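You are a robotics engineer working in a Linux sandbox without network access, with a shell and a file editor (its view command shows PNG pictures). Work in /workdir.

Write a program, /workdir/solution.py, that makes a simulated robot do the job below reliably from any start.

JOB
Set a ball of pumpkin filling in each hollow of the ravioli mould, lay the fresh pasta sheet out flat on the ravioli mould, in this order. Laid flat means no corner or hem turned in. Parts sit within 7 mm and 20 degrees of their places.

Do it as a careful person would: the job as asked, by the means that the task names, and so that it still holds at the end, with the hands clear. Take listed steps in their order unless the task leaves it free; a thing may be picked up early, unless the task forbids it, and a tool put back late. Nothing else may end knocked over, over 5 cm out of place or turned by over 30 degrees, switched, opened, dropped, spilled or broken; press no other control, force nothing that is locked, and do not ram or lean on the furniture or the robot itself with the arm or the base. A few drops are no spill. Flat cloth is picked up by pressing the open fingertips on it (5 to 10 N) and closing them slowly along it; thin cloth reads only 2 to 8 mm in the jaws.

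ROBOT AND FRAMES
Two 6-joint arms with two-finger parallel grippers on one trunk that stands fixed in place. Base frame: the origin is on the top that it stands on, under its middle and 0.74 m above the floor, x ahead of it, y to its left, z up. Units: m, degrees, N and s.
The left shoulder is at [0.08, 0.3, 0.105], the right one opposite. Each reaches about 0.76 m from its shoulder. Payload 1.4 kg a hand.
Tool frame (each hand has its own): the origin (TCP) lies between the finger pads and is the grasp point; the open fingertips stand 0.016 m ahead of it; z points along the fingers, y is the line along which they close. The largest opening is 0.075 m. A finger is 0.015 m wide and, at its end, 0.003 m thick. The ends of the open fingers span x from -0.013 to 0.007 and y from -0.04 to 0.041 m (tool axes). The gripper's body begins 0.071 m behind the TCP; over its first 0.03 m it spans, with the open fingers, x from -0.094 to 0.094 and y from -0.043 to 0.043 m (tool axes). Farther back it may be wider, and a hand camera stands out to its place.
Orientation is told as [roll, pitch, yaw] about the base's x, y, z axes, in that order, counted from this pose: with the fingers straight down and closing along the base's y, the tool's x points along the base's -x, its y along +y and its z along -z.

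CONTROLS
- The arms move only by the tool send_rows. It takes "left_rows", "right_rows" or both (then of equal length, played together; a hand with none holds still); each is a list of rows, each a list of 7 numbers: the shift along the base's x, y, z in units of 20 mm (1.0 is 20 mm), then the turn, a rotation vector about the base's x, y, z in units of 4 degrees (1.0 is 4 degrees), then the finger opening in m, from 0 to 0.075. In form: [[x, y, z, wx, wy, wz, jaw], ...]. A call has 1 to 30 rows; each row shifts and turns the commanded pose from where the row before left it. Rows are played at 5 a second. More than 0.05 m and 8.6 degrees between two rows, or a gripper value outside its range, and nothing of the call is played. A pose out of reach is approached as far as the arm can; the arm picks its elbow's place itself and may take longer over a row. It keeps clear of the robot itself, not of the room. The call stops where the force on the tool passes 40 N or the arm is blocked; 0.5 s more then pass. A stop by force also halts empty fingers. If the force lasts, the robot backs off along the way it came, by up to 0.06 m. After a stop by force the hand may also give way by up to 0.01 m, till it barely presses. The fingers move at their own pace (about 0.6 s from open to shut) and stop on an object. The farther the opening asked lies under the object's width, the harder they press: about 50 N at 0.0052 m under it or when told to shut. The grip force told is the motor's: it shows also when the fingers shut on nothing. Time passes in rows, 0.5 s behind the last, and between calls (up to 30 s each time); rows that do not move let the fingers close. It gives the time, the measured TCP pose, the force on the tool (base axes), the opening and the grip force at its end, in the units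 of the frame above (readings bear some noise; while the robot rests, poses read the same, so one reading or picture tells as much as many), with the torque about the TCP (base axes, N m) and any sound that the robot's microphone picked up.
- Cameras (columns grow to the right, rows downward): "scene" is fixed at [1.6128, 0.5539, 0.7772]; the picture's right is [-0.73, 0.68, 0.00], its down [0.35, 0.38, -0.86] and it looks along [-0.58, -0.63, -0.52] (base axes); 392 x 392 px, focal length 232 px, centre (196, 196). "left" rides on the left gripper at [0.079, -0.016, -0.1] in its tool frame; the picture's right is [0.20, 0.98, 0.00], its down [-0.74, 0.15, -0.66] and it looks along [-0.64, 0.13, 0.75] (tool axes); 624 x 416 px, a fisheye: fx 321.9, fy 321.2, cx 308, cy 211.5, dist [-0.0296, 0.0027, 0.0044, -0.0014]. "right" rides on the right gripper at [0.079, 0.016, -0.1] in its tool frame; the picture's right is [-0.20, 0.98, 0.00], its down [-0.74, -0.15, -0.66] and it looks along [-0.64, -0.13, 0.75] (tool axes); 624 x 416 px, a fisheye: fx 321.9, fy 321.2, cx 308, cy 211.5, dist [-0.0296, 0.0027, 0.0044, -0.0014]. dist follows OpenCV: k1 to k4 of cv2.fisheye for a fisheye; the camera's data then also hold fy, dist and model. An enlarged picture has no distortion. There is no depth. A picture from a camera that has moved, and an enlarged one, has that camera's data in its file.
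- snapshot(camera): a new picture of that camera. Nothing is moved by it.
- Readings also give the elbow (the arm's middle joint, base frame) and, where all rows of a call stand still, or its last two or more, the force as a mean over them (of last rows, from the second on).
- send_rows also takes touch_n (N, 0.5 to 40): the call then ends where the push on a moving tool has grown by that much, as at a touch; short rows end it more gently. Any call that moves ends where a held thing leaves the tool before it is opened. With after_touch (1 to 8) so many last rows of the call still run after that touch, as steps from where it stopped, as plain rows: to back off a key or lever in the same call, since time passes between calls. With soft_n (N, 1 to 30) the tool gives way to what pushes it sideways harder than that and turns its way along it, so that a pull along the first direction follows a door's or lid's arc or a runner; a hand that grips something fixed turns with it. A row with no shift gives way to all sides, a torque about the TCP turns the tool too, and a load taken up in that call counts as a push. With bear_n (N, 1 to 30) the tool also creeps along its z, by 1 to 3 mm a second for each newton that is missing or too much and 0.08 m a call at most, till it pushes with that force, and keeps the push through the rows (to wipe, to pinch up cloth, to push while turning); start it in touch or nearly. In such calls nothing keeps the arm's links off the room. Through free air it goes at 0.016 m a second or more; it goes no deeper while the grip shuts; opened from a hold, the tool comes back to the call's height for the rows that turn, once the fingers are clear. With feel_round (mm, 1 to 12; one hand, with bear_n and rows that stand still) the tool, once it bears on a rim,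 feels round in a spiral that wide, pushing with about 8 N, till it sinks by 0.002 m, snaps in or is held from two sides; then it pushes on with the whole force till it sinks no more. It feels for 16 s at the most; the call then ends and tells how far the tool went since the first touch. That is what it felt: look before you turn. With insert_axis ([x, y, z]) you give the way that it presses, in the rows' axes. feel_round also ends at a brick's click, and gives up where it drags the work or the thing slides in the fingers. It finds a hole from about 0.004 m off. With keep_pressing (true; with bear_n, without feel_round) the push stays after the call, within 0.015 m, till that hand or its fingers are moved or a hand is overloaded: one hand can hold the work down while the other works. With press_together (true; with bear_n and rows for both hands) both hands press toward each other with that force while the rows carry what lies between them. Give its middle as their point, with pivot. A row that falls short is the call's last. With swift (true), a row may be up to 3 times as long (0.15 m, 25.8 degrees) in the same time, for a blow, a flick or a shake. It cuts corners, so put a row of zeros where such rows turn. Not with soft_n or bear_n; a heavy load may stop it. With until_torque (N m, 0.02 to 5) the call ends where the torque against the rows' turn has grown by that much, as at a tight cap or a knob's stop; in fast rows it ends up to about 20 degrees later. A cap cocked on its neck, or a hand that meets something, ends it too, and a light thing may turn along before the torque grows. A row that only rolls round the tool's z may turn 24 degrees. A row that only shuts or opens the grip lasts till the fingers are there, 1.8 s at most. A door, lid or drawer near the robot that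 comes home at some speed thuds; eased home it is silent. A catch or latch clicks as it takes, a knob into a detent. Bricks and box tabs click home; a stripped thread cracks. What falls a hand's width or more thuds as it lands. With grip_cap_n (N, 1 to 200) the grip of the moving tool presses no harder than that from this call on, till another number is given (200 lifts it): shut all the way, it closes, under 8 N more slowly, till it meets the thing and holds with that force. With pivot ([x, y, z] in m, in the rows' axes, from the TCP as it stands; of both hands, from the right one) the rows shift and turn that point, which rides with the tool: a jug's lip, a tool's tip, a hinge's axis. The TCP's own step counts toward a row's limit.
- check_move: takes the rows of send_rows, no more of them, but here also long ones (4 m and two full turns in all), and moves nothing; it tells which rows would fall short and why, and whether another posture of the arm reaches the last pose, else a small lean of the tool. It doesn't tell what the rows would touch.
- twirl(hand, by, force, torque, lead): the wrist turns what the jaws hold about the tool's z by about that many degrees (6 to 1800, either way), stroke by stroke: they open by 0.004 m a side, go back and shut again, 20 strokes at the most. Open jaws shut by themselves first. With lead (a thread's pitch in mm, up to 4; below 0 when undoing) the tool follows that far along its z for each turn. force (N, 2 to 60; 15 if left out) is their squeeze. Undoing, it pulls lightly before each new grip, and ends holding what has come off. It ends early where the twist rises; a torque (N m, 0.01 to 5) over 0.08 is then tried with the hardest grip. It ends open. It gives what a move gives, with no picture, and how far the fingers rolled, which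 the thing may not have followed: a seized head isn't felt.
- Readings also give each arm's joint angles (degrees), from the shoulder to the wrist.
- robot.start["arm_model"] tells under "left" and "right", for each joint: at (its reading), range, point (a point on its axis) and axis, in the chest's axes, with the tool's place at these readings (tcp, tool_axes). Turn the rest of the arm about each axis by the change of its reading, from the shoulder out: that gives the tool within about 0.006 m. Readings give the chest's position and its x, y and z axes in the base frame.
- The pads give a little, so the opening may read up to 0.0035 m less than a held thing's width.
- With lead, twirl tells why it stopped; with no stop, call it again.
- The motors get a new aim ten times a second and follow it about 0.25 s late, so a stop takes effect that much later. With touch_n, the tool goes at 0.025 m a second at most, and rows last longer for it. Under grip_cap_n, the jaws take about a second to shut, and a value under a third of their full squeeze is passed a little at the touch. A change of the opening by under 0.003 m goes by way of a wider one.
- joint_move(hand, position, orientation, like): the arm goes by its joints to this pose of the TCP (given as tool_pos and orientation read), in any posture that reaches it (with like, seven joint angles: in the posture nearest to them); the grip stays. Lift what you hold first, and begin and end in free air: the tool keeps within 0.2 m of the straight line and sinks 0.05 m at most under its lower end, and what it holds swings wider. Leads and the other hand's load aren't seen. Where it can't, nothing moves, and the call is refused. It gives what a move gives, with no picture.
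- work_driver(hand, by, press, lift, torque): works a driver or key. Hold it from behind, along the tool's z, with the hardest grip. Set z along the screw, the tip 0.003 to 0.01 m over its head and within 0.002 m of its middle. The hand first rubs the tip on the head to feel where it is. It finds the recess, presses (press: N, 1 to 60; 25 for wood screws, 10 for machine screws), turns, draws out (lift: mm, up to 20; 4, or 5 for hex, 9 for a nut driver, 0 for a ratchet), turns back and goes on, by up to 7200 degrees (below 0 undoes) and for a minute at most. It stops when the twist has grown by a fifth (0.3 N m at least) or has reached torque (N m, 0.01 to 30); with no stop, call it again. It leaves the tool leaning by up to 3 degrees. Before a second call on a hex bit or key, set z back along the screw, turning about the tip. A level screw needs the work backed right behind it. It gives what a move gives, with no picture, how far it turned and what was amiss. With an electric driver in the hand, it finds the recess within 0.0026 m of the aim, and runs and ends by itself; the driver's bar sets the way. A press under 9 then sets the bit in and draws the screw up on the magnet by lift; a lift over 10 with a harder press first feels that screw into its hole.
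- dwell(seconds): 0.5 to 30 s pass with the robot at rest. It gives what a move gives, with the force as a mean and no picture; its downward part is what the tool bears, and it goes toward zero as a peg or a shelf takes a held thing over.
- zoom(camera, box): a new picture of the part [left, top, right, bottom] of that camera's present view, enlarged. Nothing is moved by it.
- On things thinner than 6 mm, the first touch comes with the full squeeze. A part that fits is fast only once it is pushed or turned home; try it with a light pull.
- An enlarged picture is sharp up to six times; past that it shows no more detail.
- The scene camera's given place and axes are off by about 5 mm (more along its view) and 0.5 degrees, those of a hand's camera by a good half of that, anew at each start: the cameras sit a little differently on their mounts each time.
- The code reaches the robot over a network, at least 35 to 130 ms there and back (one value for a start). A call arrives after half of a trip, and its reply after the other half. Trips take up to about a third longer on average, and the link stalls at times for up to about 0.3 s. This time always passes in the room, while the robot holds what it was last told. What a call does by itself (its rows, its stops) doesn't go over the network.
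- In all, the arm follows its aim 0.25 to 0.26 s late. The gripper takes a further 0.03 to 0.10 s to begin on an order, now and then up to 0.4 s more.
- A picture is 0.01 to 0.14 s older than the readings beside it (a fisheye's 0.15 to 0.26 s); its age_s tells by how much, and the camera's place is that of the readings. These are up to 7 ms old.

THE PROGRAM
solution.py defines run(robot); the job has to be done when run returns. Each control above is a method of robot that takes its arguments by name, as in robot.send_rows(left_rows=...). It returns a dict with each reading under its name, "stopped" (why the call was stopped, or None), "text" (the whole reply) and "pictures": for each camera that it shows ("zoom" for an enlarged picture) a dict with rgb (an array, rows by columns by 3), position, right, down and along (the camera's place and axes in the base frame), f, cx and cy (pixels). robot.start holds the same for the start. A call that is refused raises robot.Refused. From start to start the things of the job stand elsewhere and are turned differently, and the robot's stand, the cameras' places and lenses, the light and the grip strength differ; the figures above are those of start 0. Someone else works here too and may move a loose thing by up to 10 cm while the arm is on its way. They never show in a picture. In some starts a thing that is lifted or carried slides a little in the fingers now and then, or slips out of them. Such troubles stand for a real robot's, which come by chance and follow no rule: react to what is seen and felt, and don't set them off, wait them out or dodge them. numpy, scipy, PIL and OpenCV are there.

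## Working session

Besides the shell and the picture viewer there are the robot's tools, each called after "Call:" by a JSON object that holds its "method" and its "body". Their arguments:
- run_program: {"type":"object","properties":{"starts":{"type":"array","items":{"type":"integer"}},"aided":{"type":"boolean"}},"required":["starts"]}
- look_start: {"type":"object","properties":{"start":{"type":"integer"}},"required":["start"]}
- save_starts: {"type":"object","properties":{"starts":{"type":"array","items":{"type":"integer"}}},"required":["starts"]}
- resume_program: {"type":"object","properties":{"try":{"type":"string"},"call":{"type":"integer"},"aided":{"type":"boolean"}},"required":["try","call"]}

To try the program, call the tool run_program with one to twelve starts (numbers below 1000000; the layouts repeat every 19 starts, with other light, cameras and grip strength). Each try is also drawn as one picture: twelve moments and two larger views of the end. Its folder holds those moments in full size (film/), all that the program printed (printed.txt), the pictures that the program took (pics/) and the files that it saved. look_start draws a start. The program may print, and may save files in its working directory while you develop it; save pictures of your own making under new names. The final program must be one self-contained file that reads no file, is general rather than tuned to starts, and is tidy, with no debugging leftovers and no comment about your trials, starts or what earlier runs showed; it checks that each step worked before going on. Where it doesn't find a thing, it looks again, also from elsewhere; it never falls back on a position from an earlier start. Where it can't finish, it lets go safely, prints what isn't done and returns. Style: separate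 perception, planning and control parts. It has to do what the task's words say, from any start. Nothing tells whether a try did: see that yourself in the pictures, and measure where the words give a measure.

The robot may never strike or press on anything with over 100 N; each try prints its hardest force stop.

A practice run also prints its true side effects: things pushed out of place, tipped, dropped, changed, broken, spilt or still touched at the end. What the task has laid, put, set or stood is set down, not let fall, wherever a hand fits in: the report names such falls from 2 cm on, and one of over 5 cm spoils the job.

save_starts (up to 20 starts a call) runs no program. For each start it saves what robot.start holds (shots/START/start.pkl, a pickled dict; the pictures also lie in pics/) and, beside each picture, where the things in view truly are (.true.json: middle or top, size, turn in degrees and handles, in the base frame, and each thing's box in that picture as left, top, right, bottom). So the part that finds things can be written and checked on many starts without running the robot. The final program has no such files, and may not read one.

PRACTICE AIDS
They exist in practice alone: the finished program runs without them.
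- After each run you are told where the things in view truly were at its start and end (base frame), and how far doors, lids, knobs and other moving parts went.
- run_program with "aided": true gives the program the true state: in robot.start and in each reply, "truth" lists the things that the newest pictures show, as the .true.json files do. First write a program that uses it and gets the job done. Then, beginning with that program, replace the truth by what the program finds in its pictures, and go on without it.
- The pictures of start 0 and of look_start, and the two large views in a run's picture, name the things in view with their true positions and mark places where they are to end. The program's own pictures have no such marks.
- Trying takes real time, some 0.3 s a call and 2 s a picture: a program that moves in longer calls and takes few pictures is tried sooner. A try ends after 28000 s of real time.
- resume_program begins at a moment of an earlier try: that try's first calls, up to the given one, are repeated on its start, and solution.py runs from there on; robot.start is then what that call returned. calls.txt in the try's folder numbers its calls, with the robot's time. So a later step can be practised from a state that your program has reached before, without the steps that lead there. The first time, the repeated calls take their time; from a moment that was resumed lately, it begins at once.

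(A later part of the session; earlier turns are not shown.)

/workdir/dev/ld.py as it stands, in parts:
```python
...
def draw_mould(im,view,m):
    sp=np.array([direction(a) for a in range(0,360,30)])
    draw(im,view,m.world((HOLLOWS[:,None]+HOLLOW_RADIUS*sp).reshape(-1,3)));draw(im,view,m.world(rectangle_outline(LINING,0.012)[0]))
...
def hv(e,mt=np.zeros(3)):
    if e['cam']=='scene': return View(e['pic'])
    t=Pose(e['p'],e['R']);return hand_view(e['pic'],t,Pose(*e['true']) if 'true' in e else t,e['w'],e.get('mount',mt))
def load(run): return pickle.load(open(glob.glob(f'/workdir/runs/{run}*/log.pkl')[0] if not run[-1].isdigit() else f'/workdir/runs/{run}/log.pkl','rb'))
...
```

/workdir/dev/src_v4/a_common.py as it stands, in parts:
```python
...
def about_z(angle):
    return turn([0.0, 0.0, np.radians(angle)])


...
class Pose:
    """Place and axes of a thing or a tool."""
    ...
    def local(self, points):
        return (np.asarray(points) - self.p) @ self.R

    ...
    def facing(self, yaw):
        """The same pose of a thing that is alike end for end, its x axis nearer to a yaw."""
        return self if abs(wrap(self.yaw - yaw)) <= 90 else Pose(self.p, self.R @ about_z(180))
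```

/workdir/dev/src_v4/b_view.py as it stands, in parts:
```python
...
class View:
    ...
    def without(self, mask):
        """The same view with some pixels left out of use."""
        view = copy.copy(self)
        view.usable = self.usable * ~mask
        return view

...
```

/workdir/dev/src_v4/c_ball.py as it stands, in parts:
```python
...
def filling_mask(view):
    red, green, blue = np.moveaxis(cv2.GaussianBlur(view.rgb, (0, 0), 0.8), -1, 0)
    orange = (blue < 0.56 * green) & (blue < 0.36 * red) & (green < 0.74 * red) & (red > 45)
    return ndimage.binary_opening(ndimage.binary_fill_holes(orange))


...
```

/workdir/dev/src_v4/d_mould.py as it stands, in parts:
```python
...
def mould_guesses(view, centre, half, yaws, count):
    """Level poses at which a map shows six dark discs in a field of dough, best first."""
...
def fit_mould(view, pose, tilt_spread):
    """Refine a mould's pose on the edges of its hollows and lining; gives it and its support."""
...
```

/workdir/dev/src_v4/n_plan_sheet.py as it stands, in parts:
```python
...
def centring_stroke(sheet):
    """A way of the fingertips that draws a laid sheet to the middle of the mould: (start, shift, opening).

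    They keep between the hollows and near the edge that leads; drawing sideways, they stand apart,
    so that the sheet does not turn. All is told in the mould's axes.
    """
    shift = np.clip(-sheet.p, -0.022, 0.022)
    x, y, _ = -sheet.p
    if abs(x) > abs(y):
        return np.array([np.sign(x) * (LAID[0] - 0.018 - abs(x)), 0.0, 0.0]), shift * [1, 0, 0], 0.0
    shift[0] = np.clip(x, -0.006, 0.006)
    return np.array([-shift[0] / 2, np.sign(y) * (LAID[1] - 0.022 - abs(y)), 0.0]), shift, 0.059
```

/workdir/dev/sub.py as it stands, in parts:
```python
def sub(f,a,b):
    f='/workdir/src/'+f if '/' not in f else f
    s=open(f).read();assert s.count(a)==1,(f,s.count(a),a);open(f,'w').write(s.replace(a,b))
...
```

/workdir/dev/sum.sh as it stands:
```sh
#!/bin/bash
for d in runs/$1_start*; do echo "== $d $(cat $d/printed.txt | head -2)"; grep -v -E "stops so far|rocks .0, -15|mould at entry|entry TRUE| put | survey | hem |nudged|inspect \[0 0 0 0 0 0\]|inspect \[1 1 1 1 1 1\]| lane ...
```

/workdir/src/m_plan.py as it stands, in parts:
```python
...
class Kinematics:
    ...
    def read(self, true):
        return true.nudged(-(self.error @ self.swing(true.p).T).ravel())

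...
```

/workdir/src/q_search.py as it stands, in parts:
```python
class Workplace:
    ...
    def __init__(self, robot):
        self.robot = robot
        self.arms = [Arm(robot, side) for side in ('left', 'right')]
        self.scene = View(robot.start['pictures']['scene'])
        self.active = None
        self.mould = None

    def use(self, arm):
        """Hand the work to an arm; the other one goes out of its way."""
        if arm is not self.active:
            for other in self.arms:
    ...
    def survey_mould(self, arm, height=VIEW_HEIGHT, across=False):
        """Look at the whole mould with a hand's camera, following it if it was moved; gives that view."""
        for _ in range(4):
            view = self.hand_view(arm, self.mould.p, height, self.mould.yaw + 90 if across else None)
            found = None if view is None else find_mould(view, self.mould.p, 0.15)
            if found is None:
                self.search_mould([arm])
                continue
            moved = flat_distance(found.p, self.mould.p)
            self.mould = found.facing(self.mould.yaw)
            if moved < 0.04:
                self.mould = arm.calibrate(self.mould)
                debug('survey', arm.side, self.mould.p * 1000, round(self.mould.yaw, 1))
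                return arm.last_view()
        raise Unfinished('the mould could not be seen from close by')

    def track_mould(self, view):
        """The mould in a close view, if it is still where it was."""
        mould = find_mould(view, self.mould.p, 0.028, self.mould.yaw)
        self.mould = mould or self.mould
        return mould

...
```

```bash
cd /workdir && diff -r dev/src_v4 src | grep -E '^[<>]' | cut -c1-140; cat dev/mont.py; cat > /tmp/l.py <<'EOF'
exec(open('/workdir/dev/ld.py').read())
L=load('035_start14')
ims=[]
for e in L:
    c=int(e['tag'].split()[0][1:])
    if c in (112,116,133,153,168,290):
        v=hv(e);m0=Pose(np.array([0.1888,0.1755,0.026]),about_z(96.5))
        g=mould_guesses(v,m0.p,0.028,m0.yaw+np.arange(-9,10,3),1)
        bare=v.without(ndimage.binary_dilation(filling_mask(v),iterations=2))
        r=[(m0.local(p.p)*1000,round(p.yaw,1),round(s,2)) for p,s in [fit_mould(bare,x,3.0) for x in g+[m0]]]
        print(c,e['p']*1000,[(m0.local(x.p)*1000,x.yaw) for x in g],r)
        im=e['pic']['rgb'].copy();draw_mould(im,v,m0);ims.append(im)
from PIL import Image
ims+= [ims[0]*0]*(6-len(ims))
Image.fromarray(np.vstack([np.hstack(ims[:2]),np.hstack(ims[2:4]),np.hstack(ims[4:6])])).save('pics/m.png')
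EOF
python3 /tmp/l.py
```

```text
>     LEAST_BEND = 20      # of the elbow; in a straight arm the joints' friction reads as a large force
> 
>         upper, fore = unit(np.diff(self.points[1:4], axis=0))
>         self.limits[2, 0] = self.zero[2] - np.arccos(upper @ fore) + np.radians(self.LEAST_BEND)
>     def follow(self, way):
>         """Play a way that ends in free air, and make up for an aim that has come apart from the robot's own."""
>         self.play(way)
>         if steps_between(self._sent, self._read, 0.004, 2.0) > 1:
>             debug('resync', (self._read.p - self._sent.p) * 1000, np.degrees(turn_of(self._read.R @ self._sent.R.T)))
>             self._sent = self._read
>             self.line(way[-1])
> 
<         self.play(way)
>         self.follow(way)
<         arm.play(way)
>         arm.follow(way)
<                     arm.play(way)
>                     arm.follow(way)
<         arm.play(path[1:])
>         arm.follow(path[1:])
import sys,pickle,numpy as np,cv2
def mont(ims,cols,out,w=None,labels=None):
    if w: ims=[cv2.resize(i,(int(w*i.shape[1]/i.shape[0]),w),interpolation=cv2.INTER_AREA if w<i.shape[0] else cv2.INTER_CUBIC) for i in ims]
    H=max(i.shape[0] for i in ims);W=max(i.shape[1] for i in ims)
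    rows=(len(ims)+cols-1)//cols
    M=np.zeros((H*rows,W*cols,3),np.uint8)
    for k,i in enumerate(ims):
        if i.ndim==2: i=np.dstack([i]*3)
        i=np.ascontiguousarray(i)
        if labels: cv2.putText(i,str(labels[k]),(3,14),0,0.5,(0,255,255),1)
        M[(k//cols)*H:(k//cols)*H+i.shape[0],(k%cols)*W:(k%cols)*W+i.shape[1]]=i
    cv2.imwrite(out,M[:,:,::-1])
if __name__=='__main__':
    L=pickle.load(open(sys.argv[1]+'/log.pkl','rb'))
    cols=int(sys.argv[2]);w=int(sys.argv[3])
    idx=list(range(len(L)))
    if len(sys.argv)>4: idx=eval(sys.argv[4])
    mont([L[i]['pic']['rgb'].copy() for i in idx],cols,'/workdir/pics/m.png',w,[f"{i} {L[i]['tag']}" for i in idx])
112 [210.3 241.1  67.4] [(array([ 1.4, -5.2,  0. ]), 99.5)] [(array([ 1.1, -6.3, -1.1]), 96.4, 0.78), (array([ 1.1, -6.3, -1.1]), 96.4, 0.79)]
116 [220.1 242.5  49. ] [(array([ 1.4, -5.2,  0. ]), 99.5)] [(array([ 1.2, -5.7, -2. ]), 96.4, 0.55), (array([ 1.2, -5.6, -2. ]), 96.4, 0.54)]
133 [218.5 240.5  48.4] [(array([-1.6, -4.9,  0. ]), 99.5)] [(array([-0.3, -4.5, -1. ]), 96.1, 0.54), (array([-0.3, -4.5, -1. ]), 96.1, 0.54)]
153 [217.4 241.   45.4] [(array([ 1.4, -5.2,  0. ]), 96.5)] [(array([ 0. , -4.8, -1.2]), 96.2, 0.52), (array([-0. , -4.7, -1.3]), 96.2, 0.53)]
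168 [217.9 240.4  48.6] [(array([ 1.4, -5.2,  0. ]), 96.5)] [(array([ 0.2, -4.4, -1.1]), 96.6, 0.66), (array([ 0.2, -4.4, -1.1]), 96.6, 0.66)]
290 [219.1 241.1  45.7] [(array([ 1.4, -5.2,  0. ]), 99.5)] [(array([ 0.1, -4.2, -1.1]), 96.2, 0.66), (array([ 0.1, -4.4, -1.1]), 96.2, 0.52)]
```

View /workdir/pics/m.png

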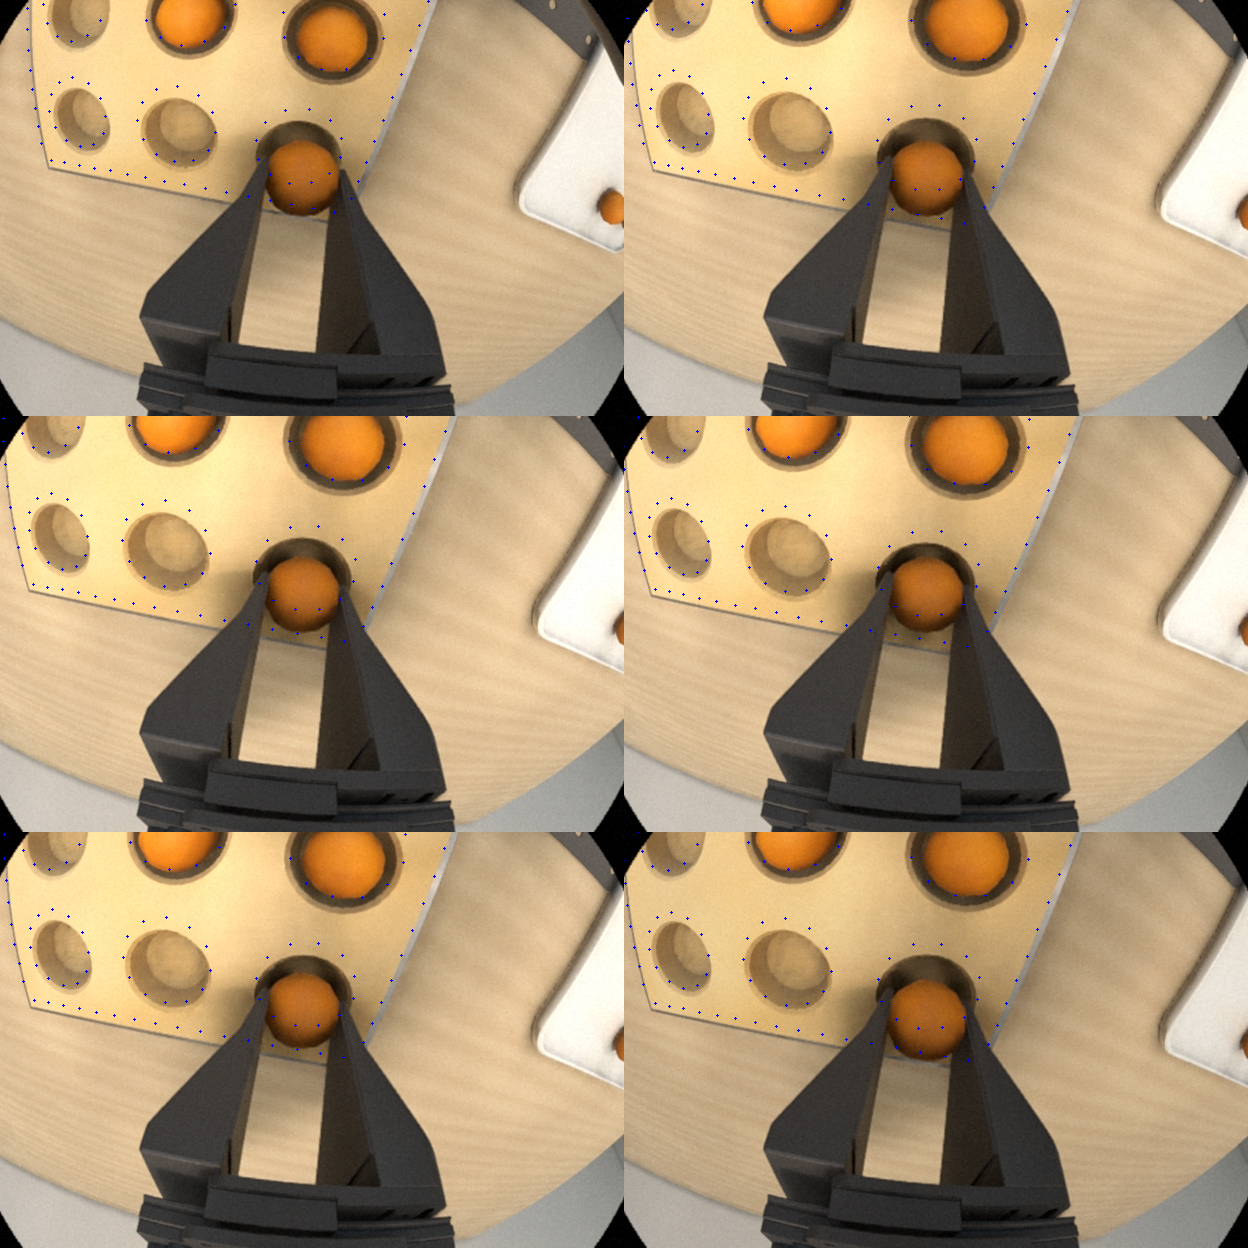

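```bash
cd /workdir && cat > /tmp/e.py <<'EOF'
exec(open('dev/sub.py').read())
sub('q_search.py','''        self.mould = None

    def use''','''        self.mould = None
        self.lost = False          # whether the last close view failed to show the mould
        self.demand = 0.55         # the support asked of a close view; lowered after each false alarm

    def use''')
sub('q_search.py','''            self.mould = found.facing(self.mould.yaw)
            if moved''','''            if self.lost and moved < 0.012:
                self.demand = max(0.35, self.demand - 0.1)
            self.mould, self.lost = found.facing(self.mould.yaw), False
            if moved''')
sub('q_search.py','''0.028, self.mould.yaw)
        self.mould = mould or self.mould
''','''0.028, self.mould.yaw, least=self.demand)
        self.mould, self.lost = mould or self.mould, mould is None
''')
sub('n_plan_sheet.py',"- abs(y)), 0.0]), shift, 0.059","- abs(y)), 0.0]), 0.7 * shift, 0.059")
EOF
python3 /tmp/e.py; dev/build.sh
```

```text
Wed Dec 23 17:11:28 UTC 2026
```

Call:
{"method": "run_program", "body": {"starts": [19,20,21,22,23,24,25,26,27,28,33,37]}}

```text
start 19: the program ran to its end; ended at 243 s after 205 calls; force stops 0; side effects: none; picture: runs/040_start19/film.png
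truly, at the start (base frame, m): ravioli mould middle [0.407, 0.087, 0.013], turned 40.0 degrees; pumpkin filling ball middle [0.148, -0.201, 0.018], turned 51.0 degrees; pumpkin filling ball middle [0.194, -0.147, 0.018], turned 4.0 degrees; pumpkin filling ball middle [0.243, -0.103, 0.018], turned -117.0 degrees; pumpkin filling ball middle [0.098, -0.145, 0.018], turned -50.0 degrees; pumpkin filling ball middle [0.14, -0.098, 0.018], turned -171.0 degrees; pumpkin filling ball middle [0.189, -0.053, 0.018], turned 43.0 degrees; fresh pasta sheet middle [0.596, 0.286, 0.023], its own corners [[0.577, 0.172, 0.026], [0.704, 0.307, 0.001], [0.618, 0.396, 0.03], [0.488, 0.267, 0.026]], 99% lying open; ravioli mould top [0.407, 0.087, 0.026], turned 40.0 degrees; pasta board middle [0.566, 0.305, 0.014], turned 81.0 degrees; white platter middle [0.169, -0.124, 0.006], turned 46.0 degrees
truly, at the end (base frame, m): ravioli mould middle [0.407, 0.087, 0.013], turned 40.0 degrees; pumpkin filling ball middle [0.474, 0.105, 0.021], turned 106.0 degrees; pumpkin filling ball middle [0.434, 0.15, 0.021], turned -72.0 degrees; pumpkin filling ball middle [0.388, 0.111, 0.021], turned -122.0 degrees; pumpkin filling ball middle [0.34, 0.072, 0.021], turned 70.0 degrees; fresh pasta sheet middle [0.407, 0.087, 0.032], its own corners [[0.382, -0.024, 0.027], [0.519, 0.107, 0.026], [0.426, 0.195, 0.026], [0.304, 0.07, 0.027]], 96% lying open; ravioli mould top [0.407, 0.087, 0.026], turned 40.0 degrees; white platter middle [0.169, -0.124, 0.006], turned 46.0 degrees

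start 20: the program ran to its end; ended at 442 s after 354 calls; force stops 1, the hardest at 42 N; side effects: none; picture: runs/040_start20/film.png
truly, at the start (base frame, m): ravioli mould middle [0.206, 0.22, 0.013], turned -95.0 degrees; pumpkin filling ball middle [0.104, 0.591, 0.018], turned -90.0 degrees; pumpkin filling ball middle [0.102, 0.52, 0.018], turned -137.0 degrees; pumpkin filling ball middle [0.092, 0.455, 0.018], turned 102.0 degrees; pumpkin filling ball middle [0.178, 0.579, 0.018], turned 169.0 degrees; pumpkin filling ball middle [0.175, 0.516, 0.018], turned 48.0 degrees; pumpkin filling ball middle [0.165, 0.45, 0.018], turned -98.0 degrees; fresh pasta sheet middle [0.131, -0.076, 0.016], its own corners [[0.069, 0.018, 0.001], [0.07, -0.172, 0.001], [0.191, -0.166, 0.029], [0.191, 0.018, 0.032]], 95% lying open; pasta board middle [0.187, -0.112, 0.014], turned -109.0 degrees; white platter middle [0.136, 0.518, 0.006], turned -95.0 degrees
truly, at the end (base frame, m): ravioli mould middle [0.206, 0.22, 0.013], turned -95.0 degrees; fresh pasta sheet middle [0.207, 0.223, 0.032], its own corners [[0.153, 0.321, 0.027], [0.138, 0.135, 0.028], [0.265, 0.13, 0.026], [0.272, 0.31, 0.027]], 99% lying open; ravioli mould top [0.206, 0.22, 0.026], turned -95.0 degrees; white platter middle [0.136, 0.518, 0.006], turned -95.0 degrees; pasta board middle [0.187, -0.112, 0.014], turned -109.0 degrees
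Not done: the sheet was not found

start 21: the program ran to its end; ended at 235 s after 206 calls; force stops 0; side effects: none; picture: runs/040_start21/film.png
truly, at the start (base frame, m): ravioli mould middle [0.4, 0.122, 0.013], turned 49.0 degrees; pumpkin filling ball middle [0.254, -0.11, 0.018], turned -117.0 degrees; fresh pasta sheet middle [0.597, 0.287, 0.024], its own corners [[0.573, 0.178, 0.001], [0.707, 0.312, 0.01], [0.617, 0.396, 0.029], [0.487, 0.265, 0.029]], 99% lying open; ravioli mould top [0.4, 0.122, 0.026], turned 49.0 degrees; pasta board middle [0.587, 0.313, 0.014], turned 37.0 degrees; white platter middle [0.18, -0.131, 0.006], turned 45.0 degrees
truly, at the end (base frame, m): ravioli mould middle [0.4, 0.122, 0.013], turned 49.0 degrees; pumpkin filling ball middle [0.465, 0.147, 0.021], turned 113.0 degrees; pumpkin filling ball middle [0.426, 0.102, 0.021], turned 46.0 degrees; pumpkin filling ball middle [0.418, 0.189, 0.021], turned -69.0 degrees; pumpkin filling ball middle [0.383, 0.054, 0.021], turned 27.0 degrees; pumpkin filling ball middle [0.377, 0.141, 0.021], turned -121.0 degrees; pumpkin filling ball middle [0.337, 0.095, 0.021], turned 73.0 degrees; fresh pasta sheet middle [0.401, 0.122, 0.032], its own corners [[0.388, 0.01, 0.027], [0.51, 0.153, 0.027], [0.409, 0.232, 0.027], [0.299, 0.089, 0.027]], 98% lying open; ravioli mould top [0.4, 0.122, 0.026], turned 49.0 degrees; white platter middle [0.18, -0.131, 0.006], turned 45.0 degrees

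start 22: the program ran to its end; ended at 457 s after 370 calls; force stops 0; side effects: none; picture: runs/040_start22/film.png
truly, at the start (base frame, m): ravioli mould middle [0.387, 0.072, 0.013], turned 50.0 degrees; pumpkin filling ball middle [0.254, -0.11, 0.018], turned -117.0 degrees; fresh pasta sheet middle [0.597, 0.286, 0.024], its own corners [[0.575, 0.178, 0.001], [0.711, 0.307, 0.023], [0.617, 0.395, 0.029], [0.49, 0.266, 0.015]], 99% lying open; ravioli mould top [0.387, 0.072, 0.026], turned 50.0 degrees; pasta board middle [0.615, 0.325, 0.014], turned 30.0 degrees; white platter middle [0.18, -0.131, 0.006], turned 45.0 degrees
truly, at the end (base frame, m): ravioli mould middle [0.387, 0.072, 0.013], turned 50.0 degrees; pumpkin filling ball middle [0.411, 0.053, 0.021], turned 95.0 degrees; pumpkin filling ball middle [0.371, 0.005, 0.021], turned 32.0 degrees; pumpkin filling ball middle [0.403, 0.14, 0.021], turned -77.0 degrees; pumpkin filling ball middle [0.448, 0.098, 0.021], turned -54.0 degrees; pumpkin filling ball middle [0.363, 0.093, 0.021], turned -129.0 degrees; pumpkin filling ball middle [0.322, 0.046, 0.021], turned 64.0 degrees; fresh pasta sheet middle [0.383, 0.071, 0.032], its own corners [[0.379, -0.041, 0.027], [0.49, 0.109, 0.027], [0.384, 0.181, 0.025], [0.285, 0.03, 0.027]], 98% lying open; ravioli mould top [0.387, 0.072, 0.026], turned 50.0 degrees; white platter middle [0.18, -0.131, 0.006], turned 45.0 degrees

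start 23: the program ran to its end; ended at 335 s after 294 calls; force stops 0; side effects: none; picture: runs/040_start23/film.png
truly, at the start (base frame, m): ravioli mould middle [0.391, 0.091, 0.013], turned 53.0 degrees; pumpkin filling ball middle [0.254, -0.114, 0.018], turned -119.0 degrees; fresh pasta sheet middle [0.597, 0.287, 0.025], its own corners [[0.572, 0.177, 0.009], [0.704, 0.313, 0.001], [0.617, 0.396, 0.029], [0.487, 0.266, 0.029]], 99% lying open; ravioli mould top [0.391, 0.091, 0.026], turned 53.0 degrees; pasta board middle [0.569, 0.286, 0.014], turned 49.0 degrees; white platter middle [0.18, -0.133, 0.006], turned 43.0 degrees
truly, at the end (base frame, m): ravioli mould middle [0.391, 0.09, 0.013], turned 53.0 degrees; fresh pasta sheet middle [0.393, 0.089, 0.032], its own corners [[0.388, -0.025, 0.027], [0.5, 0.128, 0.027], [0.394, 0.199, 0.027], [0.292, 0.05, 0.027]], 100% lying open; ravioli mould top [0.391, 0.09, 0.026], turned 53.0 degrees; white platter middle [0.18, -0.133, 0.006], turned 43.0 degrees

start 24: the program ran to its end; ended at 320 s after 276 calls; force stops 0; side effects: none; picture: runs/040_start24/film.png
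truly, at the start (base frame, m): ravioli mould middle [0.404, 0.093, 0.013], turned 61.0 degrees; pumpkin filling ball middle [0.151, -0.201, 0.018], turned 47.0 degrees; pumpkin filling ball middle [0.201, -0.15, 0.018], turned 0.0 degrees; pumpkin filling ball middle [0.252, -0.109, 0.018], turned -121.0 degrees; pumpkin filling ball middle [0.105, -0.142, 0.018], turned -54.0 degrees; pumpkin filling ball middle [0.15, -0.098, 0.018], turned -175.0 degrees; pumpkin filling ball middle [0.201, -0.056, 0.018], turned 39.0 degrees; fresh pasta sheet middle [0.598, 0.286, 0.026], its own corners [[0.577, 0.172, 0.026], [0.704, 0.308, 0.001], [0.618, 0.396, 0.029], [0.497, 0.264, 0.001]], 99% lying open; ravioli mould top [0.404, 0.093, 0.026], turned 61.0 degrees; pasta board middle [0.595, 0.302, 0.014], turned 75.0 degrees; white platter middle [0.177, -0.126, 0.006], turned 42.0 degrees
truly, at the end (base frame, m): ravioli mould middle [0.404, 0.093, 0.013], turned 61.0 degrees; pumpkin filling ball middle [0.461, 0.133, 0.021], turned 104.0 degrees; pumpkin filling ball middle [0.433, 0.079, 0.021], turned -88.0 degrees; pumpkin filling ball middle [0.407, 0.161, 0.021], turned 12.0 degrees; pumpkin filling ball middle [0.378, 0.108, 0.021], turned 78.0 degrees; fresh pasta sheet middle [0.409, 0.093, 0.032], its own corners [[0.422, -0.019, 0.027], [0.508, 0.149, 0.026], [0.391, 0.202, 0.027], [0.319, 0.038, 0.032]], 98% lying open; ravioli mould top [0.404, 0.093, 0.026], turned 61.0 degrees; white platter middle [0.177, -0.126, 0.006], turned 42.0 degrees

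start 25: the program ran to its end; ended at 381 s after 313 calls; force stops 0; side effects: none; picture: runs/040_start25/film.png
truly, at the start (base frame, m): ravioli mould middle [0.396, 0.1, 0.013], turned 42.0 degrees; pumpkin filling ball middle [0.171, -0.208, 0.018], turned 57.0 degrees; pumpkin filling ball middle [0.21, -0.15, 0.018], turned 10.0 degrees; pumpkin filling ball middle [0.254, -0.1, 0.018], turned -111.0 degrees; pumpkin filling ball middle [0.115, -0.158, 0.018], turned -44.0 degrees; pumpkin filling ball middle [0.151, -0.107, 0.018], turned -165.0 degrees; pumpkin filling ball middle [0.195, -0.056, 0.018], turned 49.0 degrees; fresh pasta sheet middle [0.598, 0.287, 0.024], its own corners [[0.578, 0.18, 0.001], [0.703, 0.309, 0.001], [0.617, 0.396, 0.029], [0.494, 0.266, 0.001]], 98% lying open; ravioli mould top [0.396, 0.1, 0.026], turned 42.0 degrees; pasta board middle [0.615, 0.334, 0.014], turned 76.0 degrees; white platter middle [0.183, -0.129, 0.006], turned 52.0 degrees
truly, at the end (base frame, m): ravioli mould middle [0.396, 0.1, 0.013], turned 42.0 degrees; pumpkin filling ball middle [0.462, 0.118, 0.021], turned 113.0 degrees; pumpkin filling ball middle [0.417, 0.077, 0.021], turned 48.0 degrees; pumpkin filling ball middle [0.422, 0.165, 0.021], turned -67.0 degrees; pumpkin filling ball middle [0.377, 0.12, 0.021], turned -114.0 degrees; pumpkin filling ball middle [0.329, 0.082, 0.021], turned 81.0 degrees; fresh pasta sheet middle [0.404, 0.096, 0.032], its own corners [[0.398, -0.016, 0.018], [0.509, 0.133, 0.023], [0.404, 0.204, 0.025], [0.308, 0.073, 0.027]], 97% lying open; ravioli mould top [0.396, 0.1, 0.026], turned 42.0 degrees; white platter middle [0.183, -0.129, 0.006], turned 52.0 degrees
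Not done: the sheet does not lie flat on the middle of the mould

start 26: the program ran to its end; ended at 255 s after 219 calls; force stops 0; side effects: none; picture: runs/040_start26/film.png
truly, at the start (base frame, m): ravioli mould middle [0.387, 0.077, 0.013], turned 31.0 degrees; pumpkin filling ball middle [0.154, -0.203, 0.018], turned 47.0 degrees; pumpkin filling ball middle [0.203, -0.153, 0.018], turned 0.0 degrees; pumpkin filling ball middle [0.255, -0.112, 0.018], turned -121.0 degrees; pumpkin filling ball middle [0.107, -0.144, 0.018], turned -54.0 degrees; pumpkin filling ball middle [0.152, -0.1, 0.018], turned -175.0 degrees; pumpkin filling ball middle [0.204, -0.058, 0.018], turned 39.0 degrees; fresh pasta sheet middle [0.597, 0.287, 0.027], its own corners [[0.577, 0.172, 0.029], [0.703, 0.311, 0.001], [0.617, 0.396, 0.029], [0.488, 0.266, 0.019]], 100% lying open; ravioli mould top [0.387, 0.077, 0.026], turned 31.0 degrees; pasta board middle [0.591, 0.29, 0.014], turned 60.0 degrees; white platter middle [0.18, -0.128, 0.006], turned 42.0 degrees
truly, at the end (base frame, m): ravioli mould middle [0.387, 0.077, 0.013], turned 31.0 degrees; pumpkin filling ball middle [0.456, 0.082, 0.021], turned 97.0 degrees; pumpkin filling ball middle [0.424, 0.136, 0.021], turned -82.0 degrees; pumpkin filling ball middle [0.371, 0.102, 0.021], turned -132.0 degrees; pumpkin filling ball middle [0.317, 0.072, 0.021], turned 67.0 degrees; fresh pasta sheet middle [0.388, 0.076, 0.032], its own corners [[0.347, -0.03, 0.026], [0.501, 0.078, 0.026], [0.424, 0.179, 0.026], [0.284, 0.076, 0.027]], 99% lying open; ravioli mould top [0.387, 0.077, 0.026], turned 31.0 degrees; white platter middle [0.18, -0.128, 0.006], turned 42.0 degrees

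start 27: the program ran to its end; ended at 262 s after 254 calls; force stops 0; side effects: none; picture: runs/040_start27/film.png
truly, at the start (base frame, m): ravioli mould middle [0.403, 0.08, 0.013], turned 42.0 degrees; pumpkin filling ball middle [0.253, -0.114, 0.018], turned -118.0 degrees; fresh pasta sheet middle [0.596, 0.287, 0.019], its own corners [[0.571, 0.176, 0.001], [0.706, 0.31, 0.001], [0.619, 0.395, 0.029], [0.488, 0.265, 0.029]], 96% lying open; ravioli mould top [0.403, 0.08, 0.026], turned 42.0 degrees; pasta board middle [0.553, 0.316, 0.014], turned 57.0 degrees; white platter middle [0.179, -0.134, 0.006], turned 44.0 degrees
truly, at the end (base frame, m): ravioli mould middle [0.403, 0.08, 0.013], turned 42.0 degrees; pumpkin filling ball middle [0.469, 0.097, 0.021], turned 103.0 degrees; pumpkin filling ball middle [0.424, 0.056, 0.021], turned 45.0 degrees; pumpkin filling ball middle [0.376, 0.014, 0.021], turned -92.0 degrees; pumpkin filling ball middle [0.429, 0.145, 0.021], turned 41.0 degrees; pumpkin filling ball middle [0.383, 0.103, 0.021], turned -127.0 degrees; pumpkin filling ball middle [0.335, 0.062, 0.021], turned 70.0 degrees; fresh pasta sheet middle [0.403, 0.077, 0.032], its own corners [[0.373, -0.032, 0.027], [0.515, 0.092, 0.027], [0.426, 0.184, 0.029], [0.298, 0.057, 0.03]], 98% lying open; ravioli mould top [0.403, 0.08, 0.026], turned 42.0 degrees; white platter middle [0.179, -0.134, 0.006], turned 44.0 degrees

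start 28: the program ran to its end; ended at 243 s after 228 calls; force stops 0; side effects: none; picture: runs/040_start28/film.png
truly, at the start (base frame, m): ravioli mould middle [0.213, 0.207, 0.013], turned -80.0 degrees; pumpkin filling ball middle [0.09, 0.589, 0.018], turned -87.0 degrees; pumpkin filling ball middle [0.092, 0.518, 0.018], turned -134.0 degrees; pumpkin filling ball middle [0.085, 0.453, 0.018], turned 105.0 degrees; pumpkin filling ball middle [0.165, 0.581, 0.018], turned 172.0 degrees; pumpkin filling ball middle [0.165, 0.518, 0.018], turned 51.0 degrees; pumpkin filling ball middle [0.159, 0.452, 0.018], turned -95.0 degrees; fresh pasta sheet middle [0.131, -0.075, 0.023], its own corners [[0.07, 0.02, 0.001], [0.072, -0.17, 0.003], [0.193, -0.166, 0.029], [0.193, 0.018, 0.029]], 99% lying open; ravioli mould top [0.213, 0.207, 0.026], turned -80.0 degrees; pasta board middle [0.162, -0.072, 0.014], turned -94.0 degrees; white platter middle [0.126, 0.518, 0.006], turned -92.0 degrees
truly, at the end (base frame, m): ravioli mould middle [0.213, 0.207, 0.013], turned -80.0 degrees; pumpkin filling ball middle [0.194, 0.141, 0.021], turned 139.0 degrees; pumpkin filling ball middle [0.228, 0.276, 0.021], turned 137.0 degrees; pumpkin filling ball middle [0.171, 0.262, 0.021], turned 6.0 degrees; pumpkin filling ball middle [0.256, 0.152, 0.021], turned 67.0 degrees; pumpkin filling ball middle [0.243, 0.214, 0.021], turned -35.0 degrees; fresh pasta sheet middle [0.215, 0.207, 0.032], its own corners [[0.135, 0.284, 0.027], [0.171, 0.102, 0.027], [0.296, 0.133, 0.026], [0.253, 0.306, 0.029]], 98% lying open; ravioli mould top [0.213, 0.207, 0.026], turned -80.0 degrees; white platter middle [0.126, 0.518, 0.006], turned -92.0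 degrees

start 33: the program ran to its end; ended at 709 s after 787 calls; force stops 1, the hardest at 43 N; side effects: none; picture: runs/040_start33/film.png
truly, at the start (base frame, m): ravioli mould middle [0.192, 0.179, 0.013], turned -86.0 degrees; pumpkin filling ball middle [0.091, 0.585, 0.018], turned -84.0 degrees; pumpkin filling ball middle [0.096, 0.514, 0.018], turned -132.0 degrees; pumpkin filling ball middle [0.092, 0.448, 0.018], turned 108.0 degrees; pumpkin filling ball middle [0.167, 0.58, 0.018], turned 174.0 degrees; pumpkin filling ball middle [0.169, 0.517, 0.018], turned 53.0 degrees; pumpkin filling ball middle [0.166, 0.45, 0.018], turned -93.0 degrees; fresh pasta sheet middle [0.131, -0.075, 0.018], its own corners [[0.069, 0.02, 0.001], [0.071, -0.17, 0.001], [0.192, -0.166, 0.029], [0.191, 0.014, 0.015]], 97% lying open; ravioli mould top [0.192, 0.179, 0.026], turned -86.0 degrees; pasta board middle [0.187, -0.12, 0.014], turned -88.0 degrees; white platter middle [0.13, 0.515, 0.006], turned -90.0 degrees
truly, at the end (base frame, m): ravioli mould middle [0.191, 0.178, 0.013], turned -86.0 degrees; pumpkin filling ball middle [0.218, 0.246, 0.021], turned 148.0 degrees; pumpkin filling ball middle [0.152, 0.234, 0.021], turned 25.0 degrees; pumpkin filling ball middle [0.163, 0.115, 0.021], turned 41.0 degrees; fresh pasta sheet middle [0.228, 0.15, 0.026], its own corners [[0.129, 0.186, 0.027], [0.242, 0.044, 0.001], [0.33, 0.125, 0.001], [0.213, 0.26, 0.035]], 97% lying open; ravioli mould top [0.191, 0.178, 0.026], turned -86.0 degrees; white platter middle [0.13, 0.515, 0.006], turned -90.0 degrees
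Not done: the sheet could not be seen from close by

start 37: the program ran to its end; ended at 426 s after 458 calls; force stops 0; side effects: none; picture: runs/040_start37/film.png
truly, at the start (base frame, m): ravioli mould middle [0.409, 0.084, 0.013], turned 26.0 degrees; pumpkin filling ball middle [0.156, -0.214, 0.018], turned 45.0 degrees; pumpkin filling ball middle [0.208, -0.165, 0.018], turned -3.0 degrees; pumpkin filling ball middle [0.261, -0.126, 0.018], turned -123.0 degrees; pumpkin filling ball middle [0.112, -0.153, 0.018], turned -56.0 degrees; pumpkin filling ball middle [0.159, -0.111, 0.018], turned -177.0 degrees; pumpkin filling ball middle [0.213, -0.071, 0.018], turned 37.0 degrees; fresh pasta sheet middle [0.598, 0.286, 0.026], its own corners [[0.577, 0.175, 0.017], [0.707, 0.308, 0.013], [0.617, 0.396, 0.029], [0.494, 0.265, 0.001]], 99% lying open; ravioli mould top [0.409, 0.084, 0.026], turned 26.0 degrees; pasta board middle [0.619, 0.306, 0.014], turned 68.0 degrees; white platter middle [0.186, -0.14, 0.006], turned 39.0 degrees
truly, at the end (base frame, m): ravioli mould middle [0.409, 0.084, 0.013], turned 26.0 degrees; pumpkin filling ball middle [0.478, 0.082, 0.021], turned 97.0 degrees; pumpkin filling ball middle [0.451, 0.138, 0.021], turned 47.0 degrees; pumpkin filling ball middle [0.366, 0.029, 0.021], turned -97.0 degrees; pumpkin filling ball middle [0.424, 0.055, 0.021], turned 29.0 degrees; pumpkin filling ball middle [0.396, 0.11, 0.021], turned -137.0 degrees; pumpkin filling ball middle [0.34, 0.085, 0.021], turned 66.0 degrees; fresh pasta sheet middle [0.405, 0.088, 0.032], its own corners [[0.374, -0.02, 0.023], [0.517, 0.099, 0.025], [0.432, 0.192, 0.017], [0.304, 0.072, 0.027]], 95% lying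 open; ravioli mould top [0.409, 0.084, 0.026], turned 26.0 degrees; white platter middle [0.186, -0.14, 0.006], turned 39.0 degrees
```

```bash
cd /workdir && dev/sum.sh 040 130
```

```text
== runs/040_start19 
[162 171s] sheet [597.8 287.4] -136.7 footing 21 
[163 171s] hold left 1 -20 [4, 0, 0, 0, 0, 0, 0]
[184 197s] touch -3.3 [67.4 -0.5 12.8] 0.4
[188 208s] pinched 3.2
[189 212s] entry 3.2
[190 212s] rocks [4, -15, -28, -28, -28, -24, -12]
[201 235s] laid [-2. -0.7] 6 22 
== runs/040_start20 Not done: the sheet was not found
[73 58s] take failed left [169. 447.1 18. ] pitch 0 49.9
[206 194s] inspect [1 1 0 1 1 1] [1 1 0 1 1 1] 
[211 205s] sheet [124.3 -88.9] 89.9 footing -48 
[220 218s] slide [ 40.7 -29.1] True [0. 1. 5.8]
[227 229s] sheet [ 159.2 -110.3] 87.9 footing -1 
[235 242s] slide [ 16. -12.] True [0.5 2. 6.3]
[242 251s] sheet [ 173.8 -120.1] 86.1 footing 17 
[243 251s] hold left -1 0 [0, 0, 0, 0, 0, 0, 0]
[264 280s] touch -3.5 [67. 0.5 12.9] 0.4
[268 286s] pinched 2.7
[269 292s] entry 2.7
[270 292s] rocks [0, -3, -16, -28, -28, -24, -12]
[283 311s] laid [ 2. -6.5] 2 0 
[292 321s] nudge [ 1. 38. 0.] [-1.4 4.5 -0. ] [ 3.3 42.9 -0.1]
[293 322s] ! ['stopped in row 2 (left hand): the force on the tool passed its limit at 42 N (the readings are from after the stop)
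[293 322s] interrupted stopped in row 2 (left hand): the force on the tool passed its limit at 42 N (the readings are from after t
[297 328s] sheet not seen
[300 337s] resync [-1.2 0.5 -4.9] [-0.6 0.6 0.2]
== runs/040_start21 
[148 149s] sheet [600.1 287.5] -134.3 footing 8 
[158 164s] slide [0. 8.4] True [-0.8 -2.1 2.7]
[164 174s] sheet [600.8 289.5] -135.8 footing 12 
[165 174s] hold left 1 -16 [0, 0, 0, 0, 0, 0, 0]
[186 198s] touch -3.4 [65.8 0. 12.8] -0.1
[190 208s] pinched 3.2
[191 213s] entry 3.2
[202 228s] laid [0. 0.7] 2 0 
== runs/040_start22 
[45 44s] mould lost
[48 47s] inspect [0 0 1 0 0 0] [1 1 1 1 1 1] 
[57 55s] mould lost
[60 58s] inspect [0 0 1 0 0 0] [1 1 1 1 1 1] 
[129 125s] ! ["left hand out of reach, approached as far as the arm can: row 2 (row 2: the arm would meet the robot's body; short 
[129 125s] interrupted out of reach
[161 154s] ! ["left hand out of reach, approached as far as the arm can: row 2 (row 2: the arm would meet the robot's body; short 
[161 154s] interrupted out of reach
[189 193s] resync [-1.4 0.4 4.3] [ 0.2 0.1 -0.3]
[191 194s] inspect [1 1 1 1 0 1] [1 1 1 1 1 1] 
[195 199s] resync [ 1.1 -2.4 -5. ] [-0.5 0.4 0.4]
[197 200s] take failed right [ 411.2 -303.5 23.7] pitch -32 50.1
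[201 204s] resync [0.9 3. 3.6] [ 0.1 -0.7 -0.1]
[203 205s] take failed right [ 561.2 -446.5 0.9] pitch -32 50.1
[205 211s] no stance [ 691.5 -528.9 -1.2]
[212 223s] no stance [ 754.1 -586. 18. ]
[219 235s] no stance [ 752.8 -604. 18. ]
[226 247s] no stance [ 759.1 -607.1 18. ]
[233 258s] no stance [ 729.7 -606.1 18. ]
[240 270s] resync [-2.3 -3.3 -2.3] [ 0.3 0.2 -0.1]
[241 271s] no stance [ 738.9 -607.9 18. ]
[283 317s] resync [3.4 3.6 1.9] [ 0.2 0. -0.1]
[285 318s] inspect [1 1 1 1 0 1] [1 1 1 1 0 1] 
[289 329s] resync [-3.9 -3.3 1.3] [-0.2 0.2 0.2]
[293 337s] sheet [599.4 289.5] -135.1 footing -15 
[302 352s] slide [20. 32.] True [ 4.4 -1. 6. ]
[308 364s] sheet [627.6 312.5] -134.4 footing 7 
[317 378s] slide [-8. 8.] True [ 0.6 -1. 2.9]
[324 389s] sheet [624.9 316.2] -137.3 footing 16 
[325 389s] hold left 1 -24 [0, 0, 0, 0, 0, 0, 0]
[327 396s] resync [ 0.8 2.5 -4. ] [ 0.4 -0.3 0. ]
[347 417s] touch -4.1 [68.1 0.9 13.6] -0.3
[351 423s] pinched 2.3
[352 429s] entry 2.3
[355 438s] resync [-3.3 -2.3 0.5] [-0.3 0.4 -0. ]
[366 449s] laid [ 0.6 -2.1] 5 27 
== runs/040_start23 
[94 94s] resync [-0.8 2.2 10.1] [0. 0.2 0.2]
[170 182s] sheet [595.8 290.1] -133.9 footing 33 
[171 182s] hold left 1 -16 [0, 0, 0, 0, 0, 0, 0]
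[192 207s] touch -2.6 [66.1 -0.1 12. ] -1.1
[196 223s] pinched 3.1
[197 228s] entry 3.1
[210 246s] laid [-5. 2.5] 1 0 
[218 255s] nudge [70.5 0. 0. ] [ 5. -0. -0.] [71.4 1.3 2.1]
[225 262s] laid [-4.1 3.5] 1 0 
[234 272s] nudge [71.4 0. 0. ] [ 4.1 -0. -0. ] [72.2 1.1 1.9]
[240 278s] laid [-4.1 4.1] 1 0 
[249 288s] nudge [ -2. -40.4 0. ] [ 2.8 -2.9 -0. ] [ -1.3 -38.1 1.3]
[256 294s] laid [-3.3 4.4] 2 0 
[265 304s] nudge [ -1.6 -40.1 0. ] [ 2.3 -3.1 -0. ] [ -0.6 -38.5 0.8]
[273 311s] laid [-2.7 4.1] 2 0 
[282 321s] nudge [ -1.4 -40.4 0. ] [ 1.9 -2.9 -0. ] [ -0.2 -38.4 1.3]
[290 328s] laid [-1.5 2.4] 2 0 
== runs/040_start24 
[90 95s] resync [ 5.1 -1.4 0.4] [-0.5 -0.1 0.2]
[101 108s] resync [-6.9 0.1 -0.6] [0.6 0.6 0.1]
[118 124s] resync [3.7 2.4 4.6] [-0.6 -0. -0.4]
[130 138s] resync [-0.9 0.6 -7.3] [ 0.4 0.5 -0. ]
[141 147s] mould lost
[143 150s] resync [0.1 0.4 4.1] [-0.3 -0.7 0.2]
[145 151s] inspect [0 1 1 1 0 1] [1 1 1 1 1 1] 
[196 207s] sheet [596.8 288.2] -138.6 footing 5 
[209 226s] slide [12. -4.] True [-0. -3. -5.7]
[214 235s] sheet [607. 282.4] -133.8 footing 12 
[215 235s] hold left 1 -24 [0, 0, 0, 0, 0, 0, 0]
[238 263s] touch 2.1 [66.2 1.6 7.3] 1.5
[242 270s] pinched 2.4
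[243 274s] entry 2.1
[244 274s] mould not seen at entry
[257 295s] laid [-4.7 2.8] 3 0 
[265 305s] nudge [70.8 0. 0. ] [ 4.7 -0. -0. ] [71.9 1. 2.7]
[271 311s] laid [-2.6 3.1] 4 6 
[273 318s] resync [ 1.8 -2.7 -4.2] [-0.2 0.1 -0.1]
== runs/040_start25 Not done: the sheet does not lie flat on the middle of the mould
[147 154s] sheet [598.7 287.4] -139.0 footing -21 
[162 174s] slide [36. 28.] True [ 5. -0.2 -6.7]
[168 186s] sheet [629.1 315.6] -149.0 footing 2 
[182 206s] slide [16. 0.] True [ 1. -1.6 -5.9]
[188 216s] sheet [640.8 316.5] -142.4 footing 21 
[189 216s] hold left 1 -36 [0, 0, 0, 0, 0, 0, 0]
[212 244s] touch 1.8 [65.2 3. 7.7] 1.4
[216 251s] pinched 2.7
[217 256s] entry 2.7
[231 276s] laid [ 4.5 -4.7] 12 175 
[238 286s] nudge [ 2.3 39.8 0. ] [-3.2 3.3 -0. ] [ 1. 44. 4.4]
[243 292s] laid [2.3 4.2] 11 120 
[251 302s] nudge [ 1.2 -40.3 0. ] [-1.6 -2.9 -0. ] [ -1.3 -33.5 3.6]
[257 309s] laid [-0.6 10.1] 10 260 
[264 318s] nudge [ -0.3 -34.4 0. ] [ 0.4 -7. -0. ] [ -2.3 -30.2 3.8]
[270 325s] laid [-1. 8.5] 11 230 
[277 334s] nudge [ -0.5 -36. 0. ] [ 0.7 -6. -0. ] [ -2.8 -30.7 4. ]
[283 341s] laid [-1.2 8.9] 11 271 
[290 350s] nudge [ -0.6 -35.6 0. ] [ 0.8 -6.3 -0. ] [ -2. -30.4 4. ]
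[296 357s] laid [-1.9 7.1] 13 281 
[303 367s] nudge [ -1. -37.4 0. ] [ 1.3 -5. -0. ] [ -2.5 -32.5 3.7]
[309 374s] laid [-1.1 8.4] 13 330 
== runs/040_start26 
[112 116s] take failed left [424.9 17.8 -7.7] pitch -16 49.8
[171 178s] inspect [1 1 1 1 0 1] [1 1 1 1 0 1] 
[175 185s] sheet [597.8 285.8] -142.4 footing 17 
[176 185s] hold left 1 -20 [12, 0, 0, 0, 0, 0, 0]
[198 212s] touch -0.8 [65.6 -0.9 10.2] 1.0
[202 224s] pinched 2.6
[203 229s] entry 2.6
[204 229s] rocks [12, -3, -16, -28, -28, -24, -12]
[215 247s] laid [-1. 1.3] 7 48 
== runs/040_start27 
[142 118s] take failed left [ 196.9 -172.7 23.1] pitch -16 50.0
[193 175s] sheet [603.4 284.3] -136.9 footing 5 
[203 188s] slide [-12. 8.] True [-1.4 0. 2.8]
[211 198s] sheet [589.2 289.7] -141.4 footing 13 
[212 198s] hold left 1 -20 [0, 0, 0, 0, 0, 0, 0]
[232 224s] touch -5.3 [67.2 0.6 14.7] -1.7
[236 231s] pinched 2.4
[237 236s] entry 2.2
[250 254s] laid [-1.4 2.1] 1 0 
== runs/040_start28 
[84 70s] mould lost
[87 72s] inspect [0 0 1 1 0 1] [0 1 1 1 1 1] 
[91 75s] mould lost
[94 78s] inspect [0 0 1 1 0 1] [1 1 1 1 1 1] 
[101 83s] mould lost
[104 86s] inspect [0 0 1 1 0 1] [0 1 1 1 1 1] 
[180 168s] inspect [1 1 0 1 1 1] [1 1 0 1 1 1] 
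[184 175s] sheet [135.5 -74.7] 91.0 footing 14 
[185 175s] hold left -1 0 [4, 4, 0, 0, 0, 0, 0]
[207 203s] touch -2.7 [67.7 -1.9 12.1] 0.6
[208 206s] ! ['stopped in row 5 (left hand): the held thing left the tool; 
[211 213s] pinched 3.1
[212 219s] entry 3.1
[213 219s] rocks [4, 4, -4, -20, -28, -24, -12]
[224 236s] laid [-1.5 -3.1] 3 0 
== runs/040_start33 Not done: the sheet could not be seen from close by
[369 130s] mould lost
[372 133s] inspect [0 0 1 1 0 1] [0 1 1 1 1 1] 
[394 149s] take failed left [166. 531.7 16.4] pitch 0 50.2
[479 239s] sheet [123.9 -90.6] 95.2 footing None 
[480 239s] hold left -1 0 [4, 0, 0, 0, 0, 0, 0]
[495 262s] touch -22.6 [72.4 1.7 4. ] -2.1
[500 267s] touch -20.1 [72.9 -2.6 1.5] -1.9
[508 275s] touch -13.0 [71.8 -8.6 -5.6] -4.2
[513 283s] pinched 0.0
[519 294s] sheet [ 97.9 -97.5] 100.2 footing None 
[520 294s] hold left -1 0 [4, 0, 0, 0, 0, 0, 0]
[540 325s] touch -8.8 [76.1 -1.9 -9.8] 1.4
[549 334s] touch -8.7 [71.2 -1.3 -9.9] -0.7
[560 345s] touch -4.0 [ 72.3 11.9 -14.6] 4.2
[565 352s] pinched 0.0
[570 358s] sheet not seen
[582 394s] sheet [ 71.4 -104.3] 97.2 footing None 
[583 394s] hold left -1 0 [4, 0, 0, 0, 0, 0, 0]
[605 429s] touch -2.9 [ 67.5 -8.7 -15.7] -2.8
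[616 440s] touch -3.0 [ 71.3 -7.8 -15.6] -3.3
[627 451s] touch -3.0 [ 65.8 5. -15.6] 2.3
[631 461s] pinched 1.6
[633 469s] entry 1.6
[634 469s] rocks [0, 0, -8, -20, -28, -24, -12]
[645 486s] laid [149.4 -50.9] 36 2703 
[654 497s] nudge [73.9 0. 0. ] [-22. 0. -0.] [74.6 2.1 0.2]
[662 507s] laid [149.8 -53.1] 36 2777 
[673 519s] nudge [74.3 0. 0. ] [-22. 0. -0.] [75.7 3.6 -3.3]
[680 529s] laid [150.8 -56.1] 36 2904 
[691 542s] nudge [75.3 0. 0. ] [-22. 0. -0.] [76. 3.4 -3.5]
[698 551s] laid [-36.7 -34.8] 19 1530 
[708 563s] nudge [38.8 0. 0. ] [22. 0. -0.] [40.3 3.8 -1.3]
[716 572s] laid [147.8 -52.1] 36 2565 
[727 585s] nudge [72.3 0. 0. ] [-22. 0. -0.] [73.1 4.7 -2.4]
[734 594s] laid [-25.7 -37.8] 34 1312 
[744 607s] nudge [-3. 6.7 0. ] [ 4.2 15.4 -0. ] [-1.7 10.1 -0.9]
[746 610s] ! ['stopped in row 4 (left hand): the force on the tool passed its limit at 43 N (the readings are from after the stop)
[746 610s] interrupted stopped in row 4 (left hand): the force on the tool passed its limit at 43 N (the readings are from after t
[750 618s] resync [-4. 1.9 -3.6] [-0.5 -0.9 0.5]
[752 619s] sheet not seen
[764 654s] sheet not seen
[777 689s] sheet [167.8 257.8] -86.6 footing None 
[780 695s] sheet not seen
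== runs/040_start37 
[80 76s] ! ["left hand out of reach, approached as far as the arm can: row 2 (row 2: the arm would meet the robot's body; short by
[80 76s] interrupted out of reach
[86 81s] take failed left [474.7 32.5 -15.6] pitch -16 50.1
[90 86s] resync [ 1.4 -1. -4.7] [0.2 0.3 0.7]
[167 122s] resync [-0.3 -0.5 6. ] [-0.5 -0. -0.1]
[230 168s] inspect [1 1 1 1 0 1] [1 1 1 1 1 1] 
[250 168s] no stance [ 141.6 -245.2 28.7]
[287 206s] ! ['left hand out of reach, approached as far as the arm can: row 1 (row 1: the arm would meet the other arm; short by 
[287 206s] interrupted out of reach
[296 223s] take failed right [ 416.5 -334. 19.6] pitch -36 49.9
[351 269s] inspect [1 1 1 1 0 1] [1 1 1 1 0 1] 
[355 275s] sheet [601.4 285.3] -136.0 footing -3 
[357 282s] resync [-1.5 -2.4 -4.2] [-0.1 0.9 0.1]
[362 287s] slide [28. 12.] True [ 4.7 -0.9 16.9]
[367 298s] resync [4.7 0. 2.6] [-1.2 -0.3 -0. ]
[369 299s] sheet [628.8 296.1] -145.5 footing 4 
[371 307s] resync [-4.7 -0.5 -0.2] [-0.3 0.7 -0.6]
[377 313s] slide [12. -8.] True [ 2. -0.7 12.4]
[382 323s] resync [2.6 1.3 3.4] [-0.7 -0.2 0.4]
[384 324s] sheet [641.2 289.3] -141.9 footing 18 
[385 324s] hold left 1 -24 [8, 0, 0, 0, 0, 0, 0]
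[396 341s] resync [-1.8 0. -3.9] [ 0.4 1. -0.1]
[405 348s] touch -10.7 [65.8 4.1 20.2] 1.2
[409 359s] pinched 3.2
[410 364s] entry 3.2
[411 364s] rocks [8, -11, -20, -28, -28, -24, -12]
[424 383s] laid [ 9.1 -9.5] 15 473 
[433 394s] nudge [ 3. 35. 0.] [-4.2 6.7 -0. ] [ 1.4 34.8 3.2]
[438 400s] laid [ 4.5 -3.1] 17 329 
[440 403s] resync [-1.1 1.9 4. ] [-0. -0.7 0.1]
[447 411s] nudge [-71. 0. 0.] [-4.5 0. -0. ] [-71.9 1.1 1.7]
[454 418s] laid [ 2. -3.9] 17 261 
```

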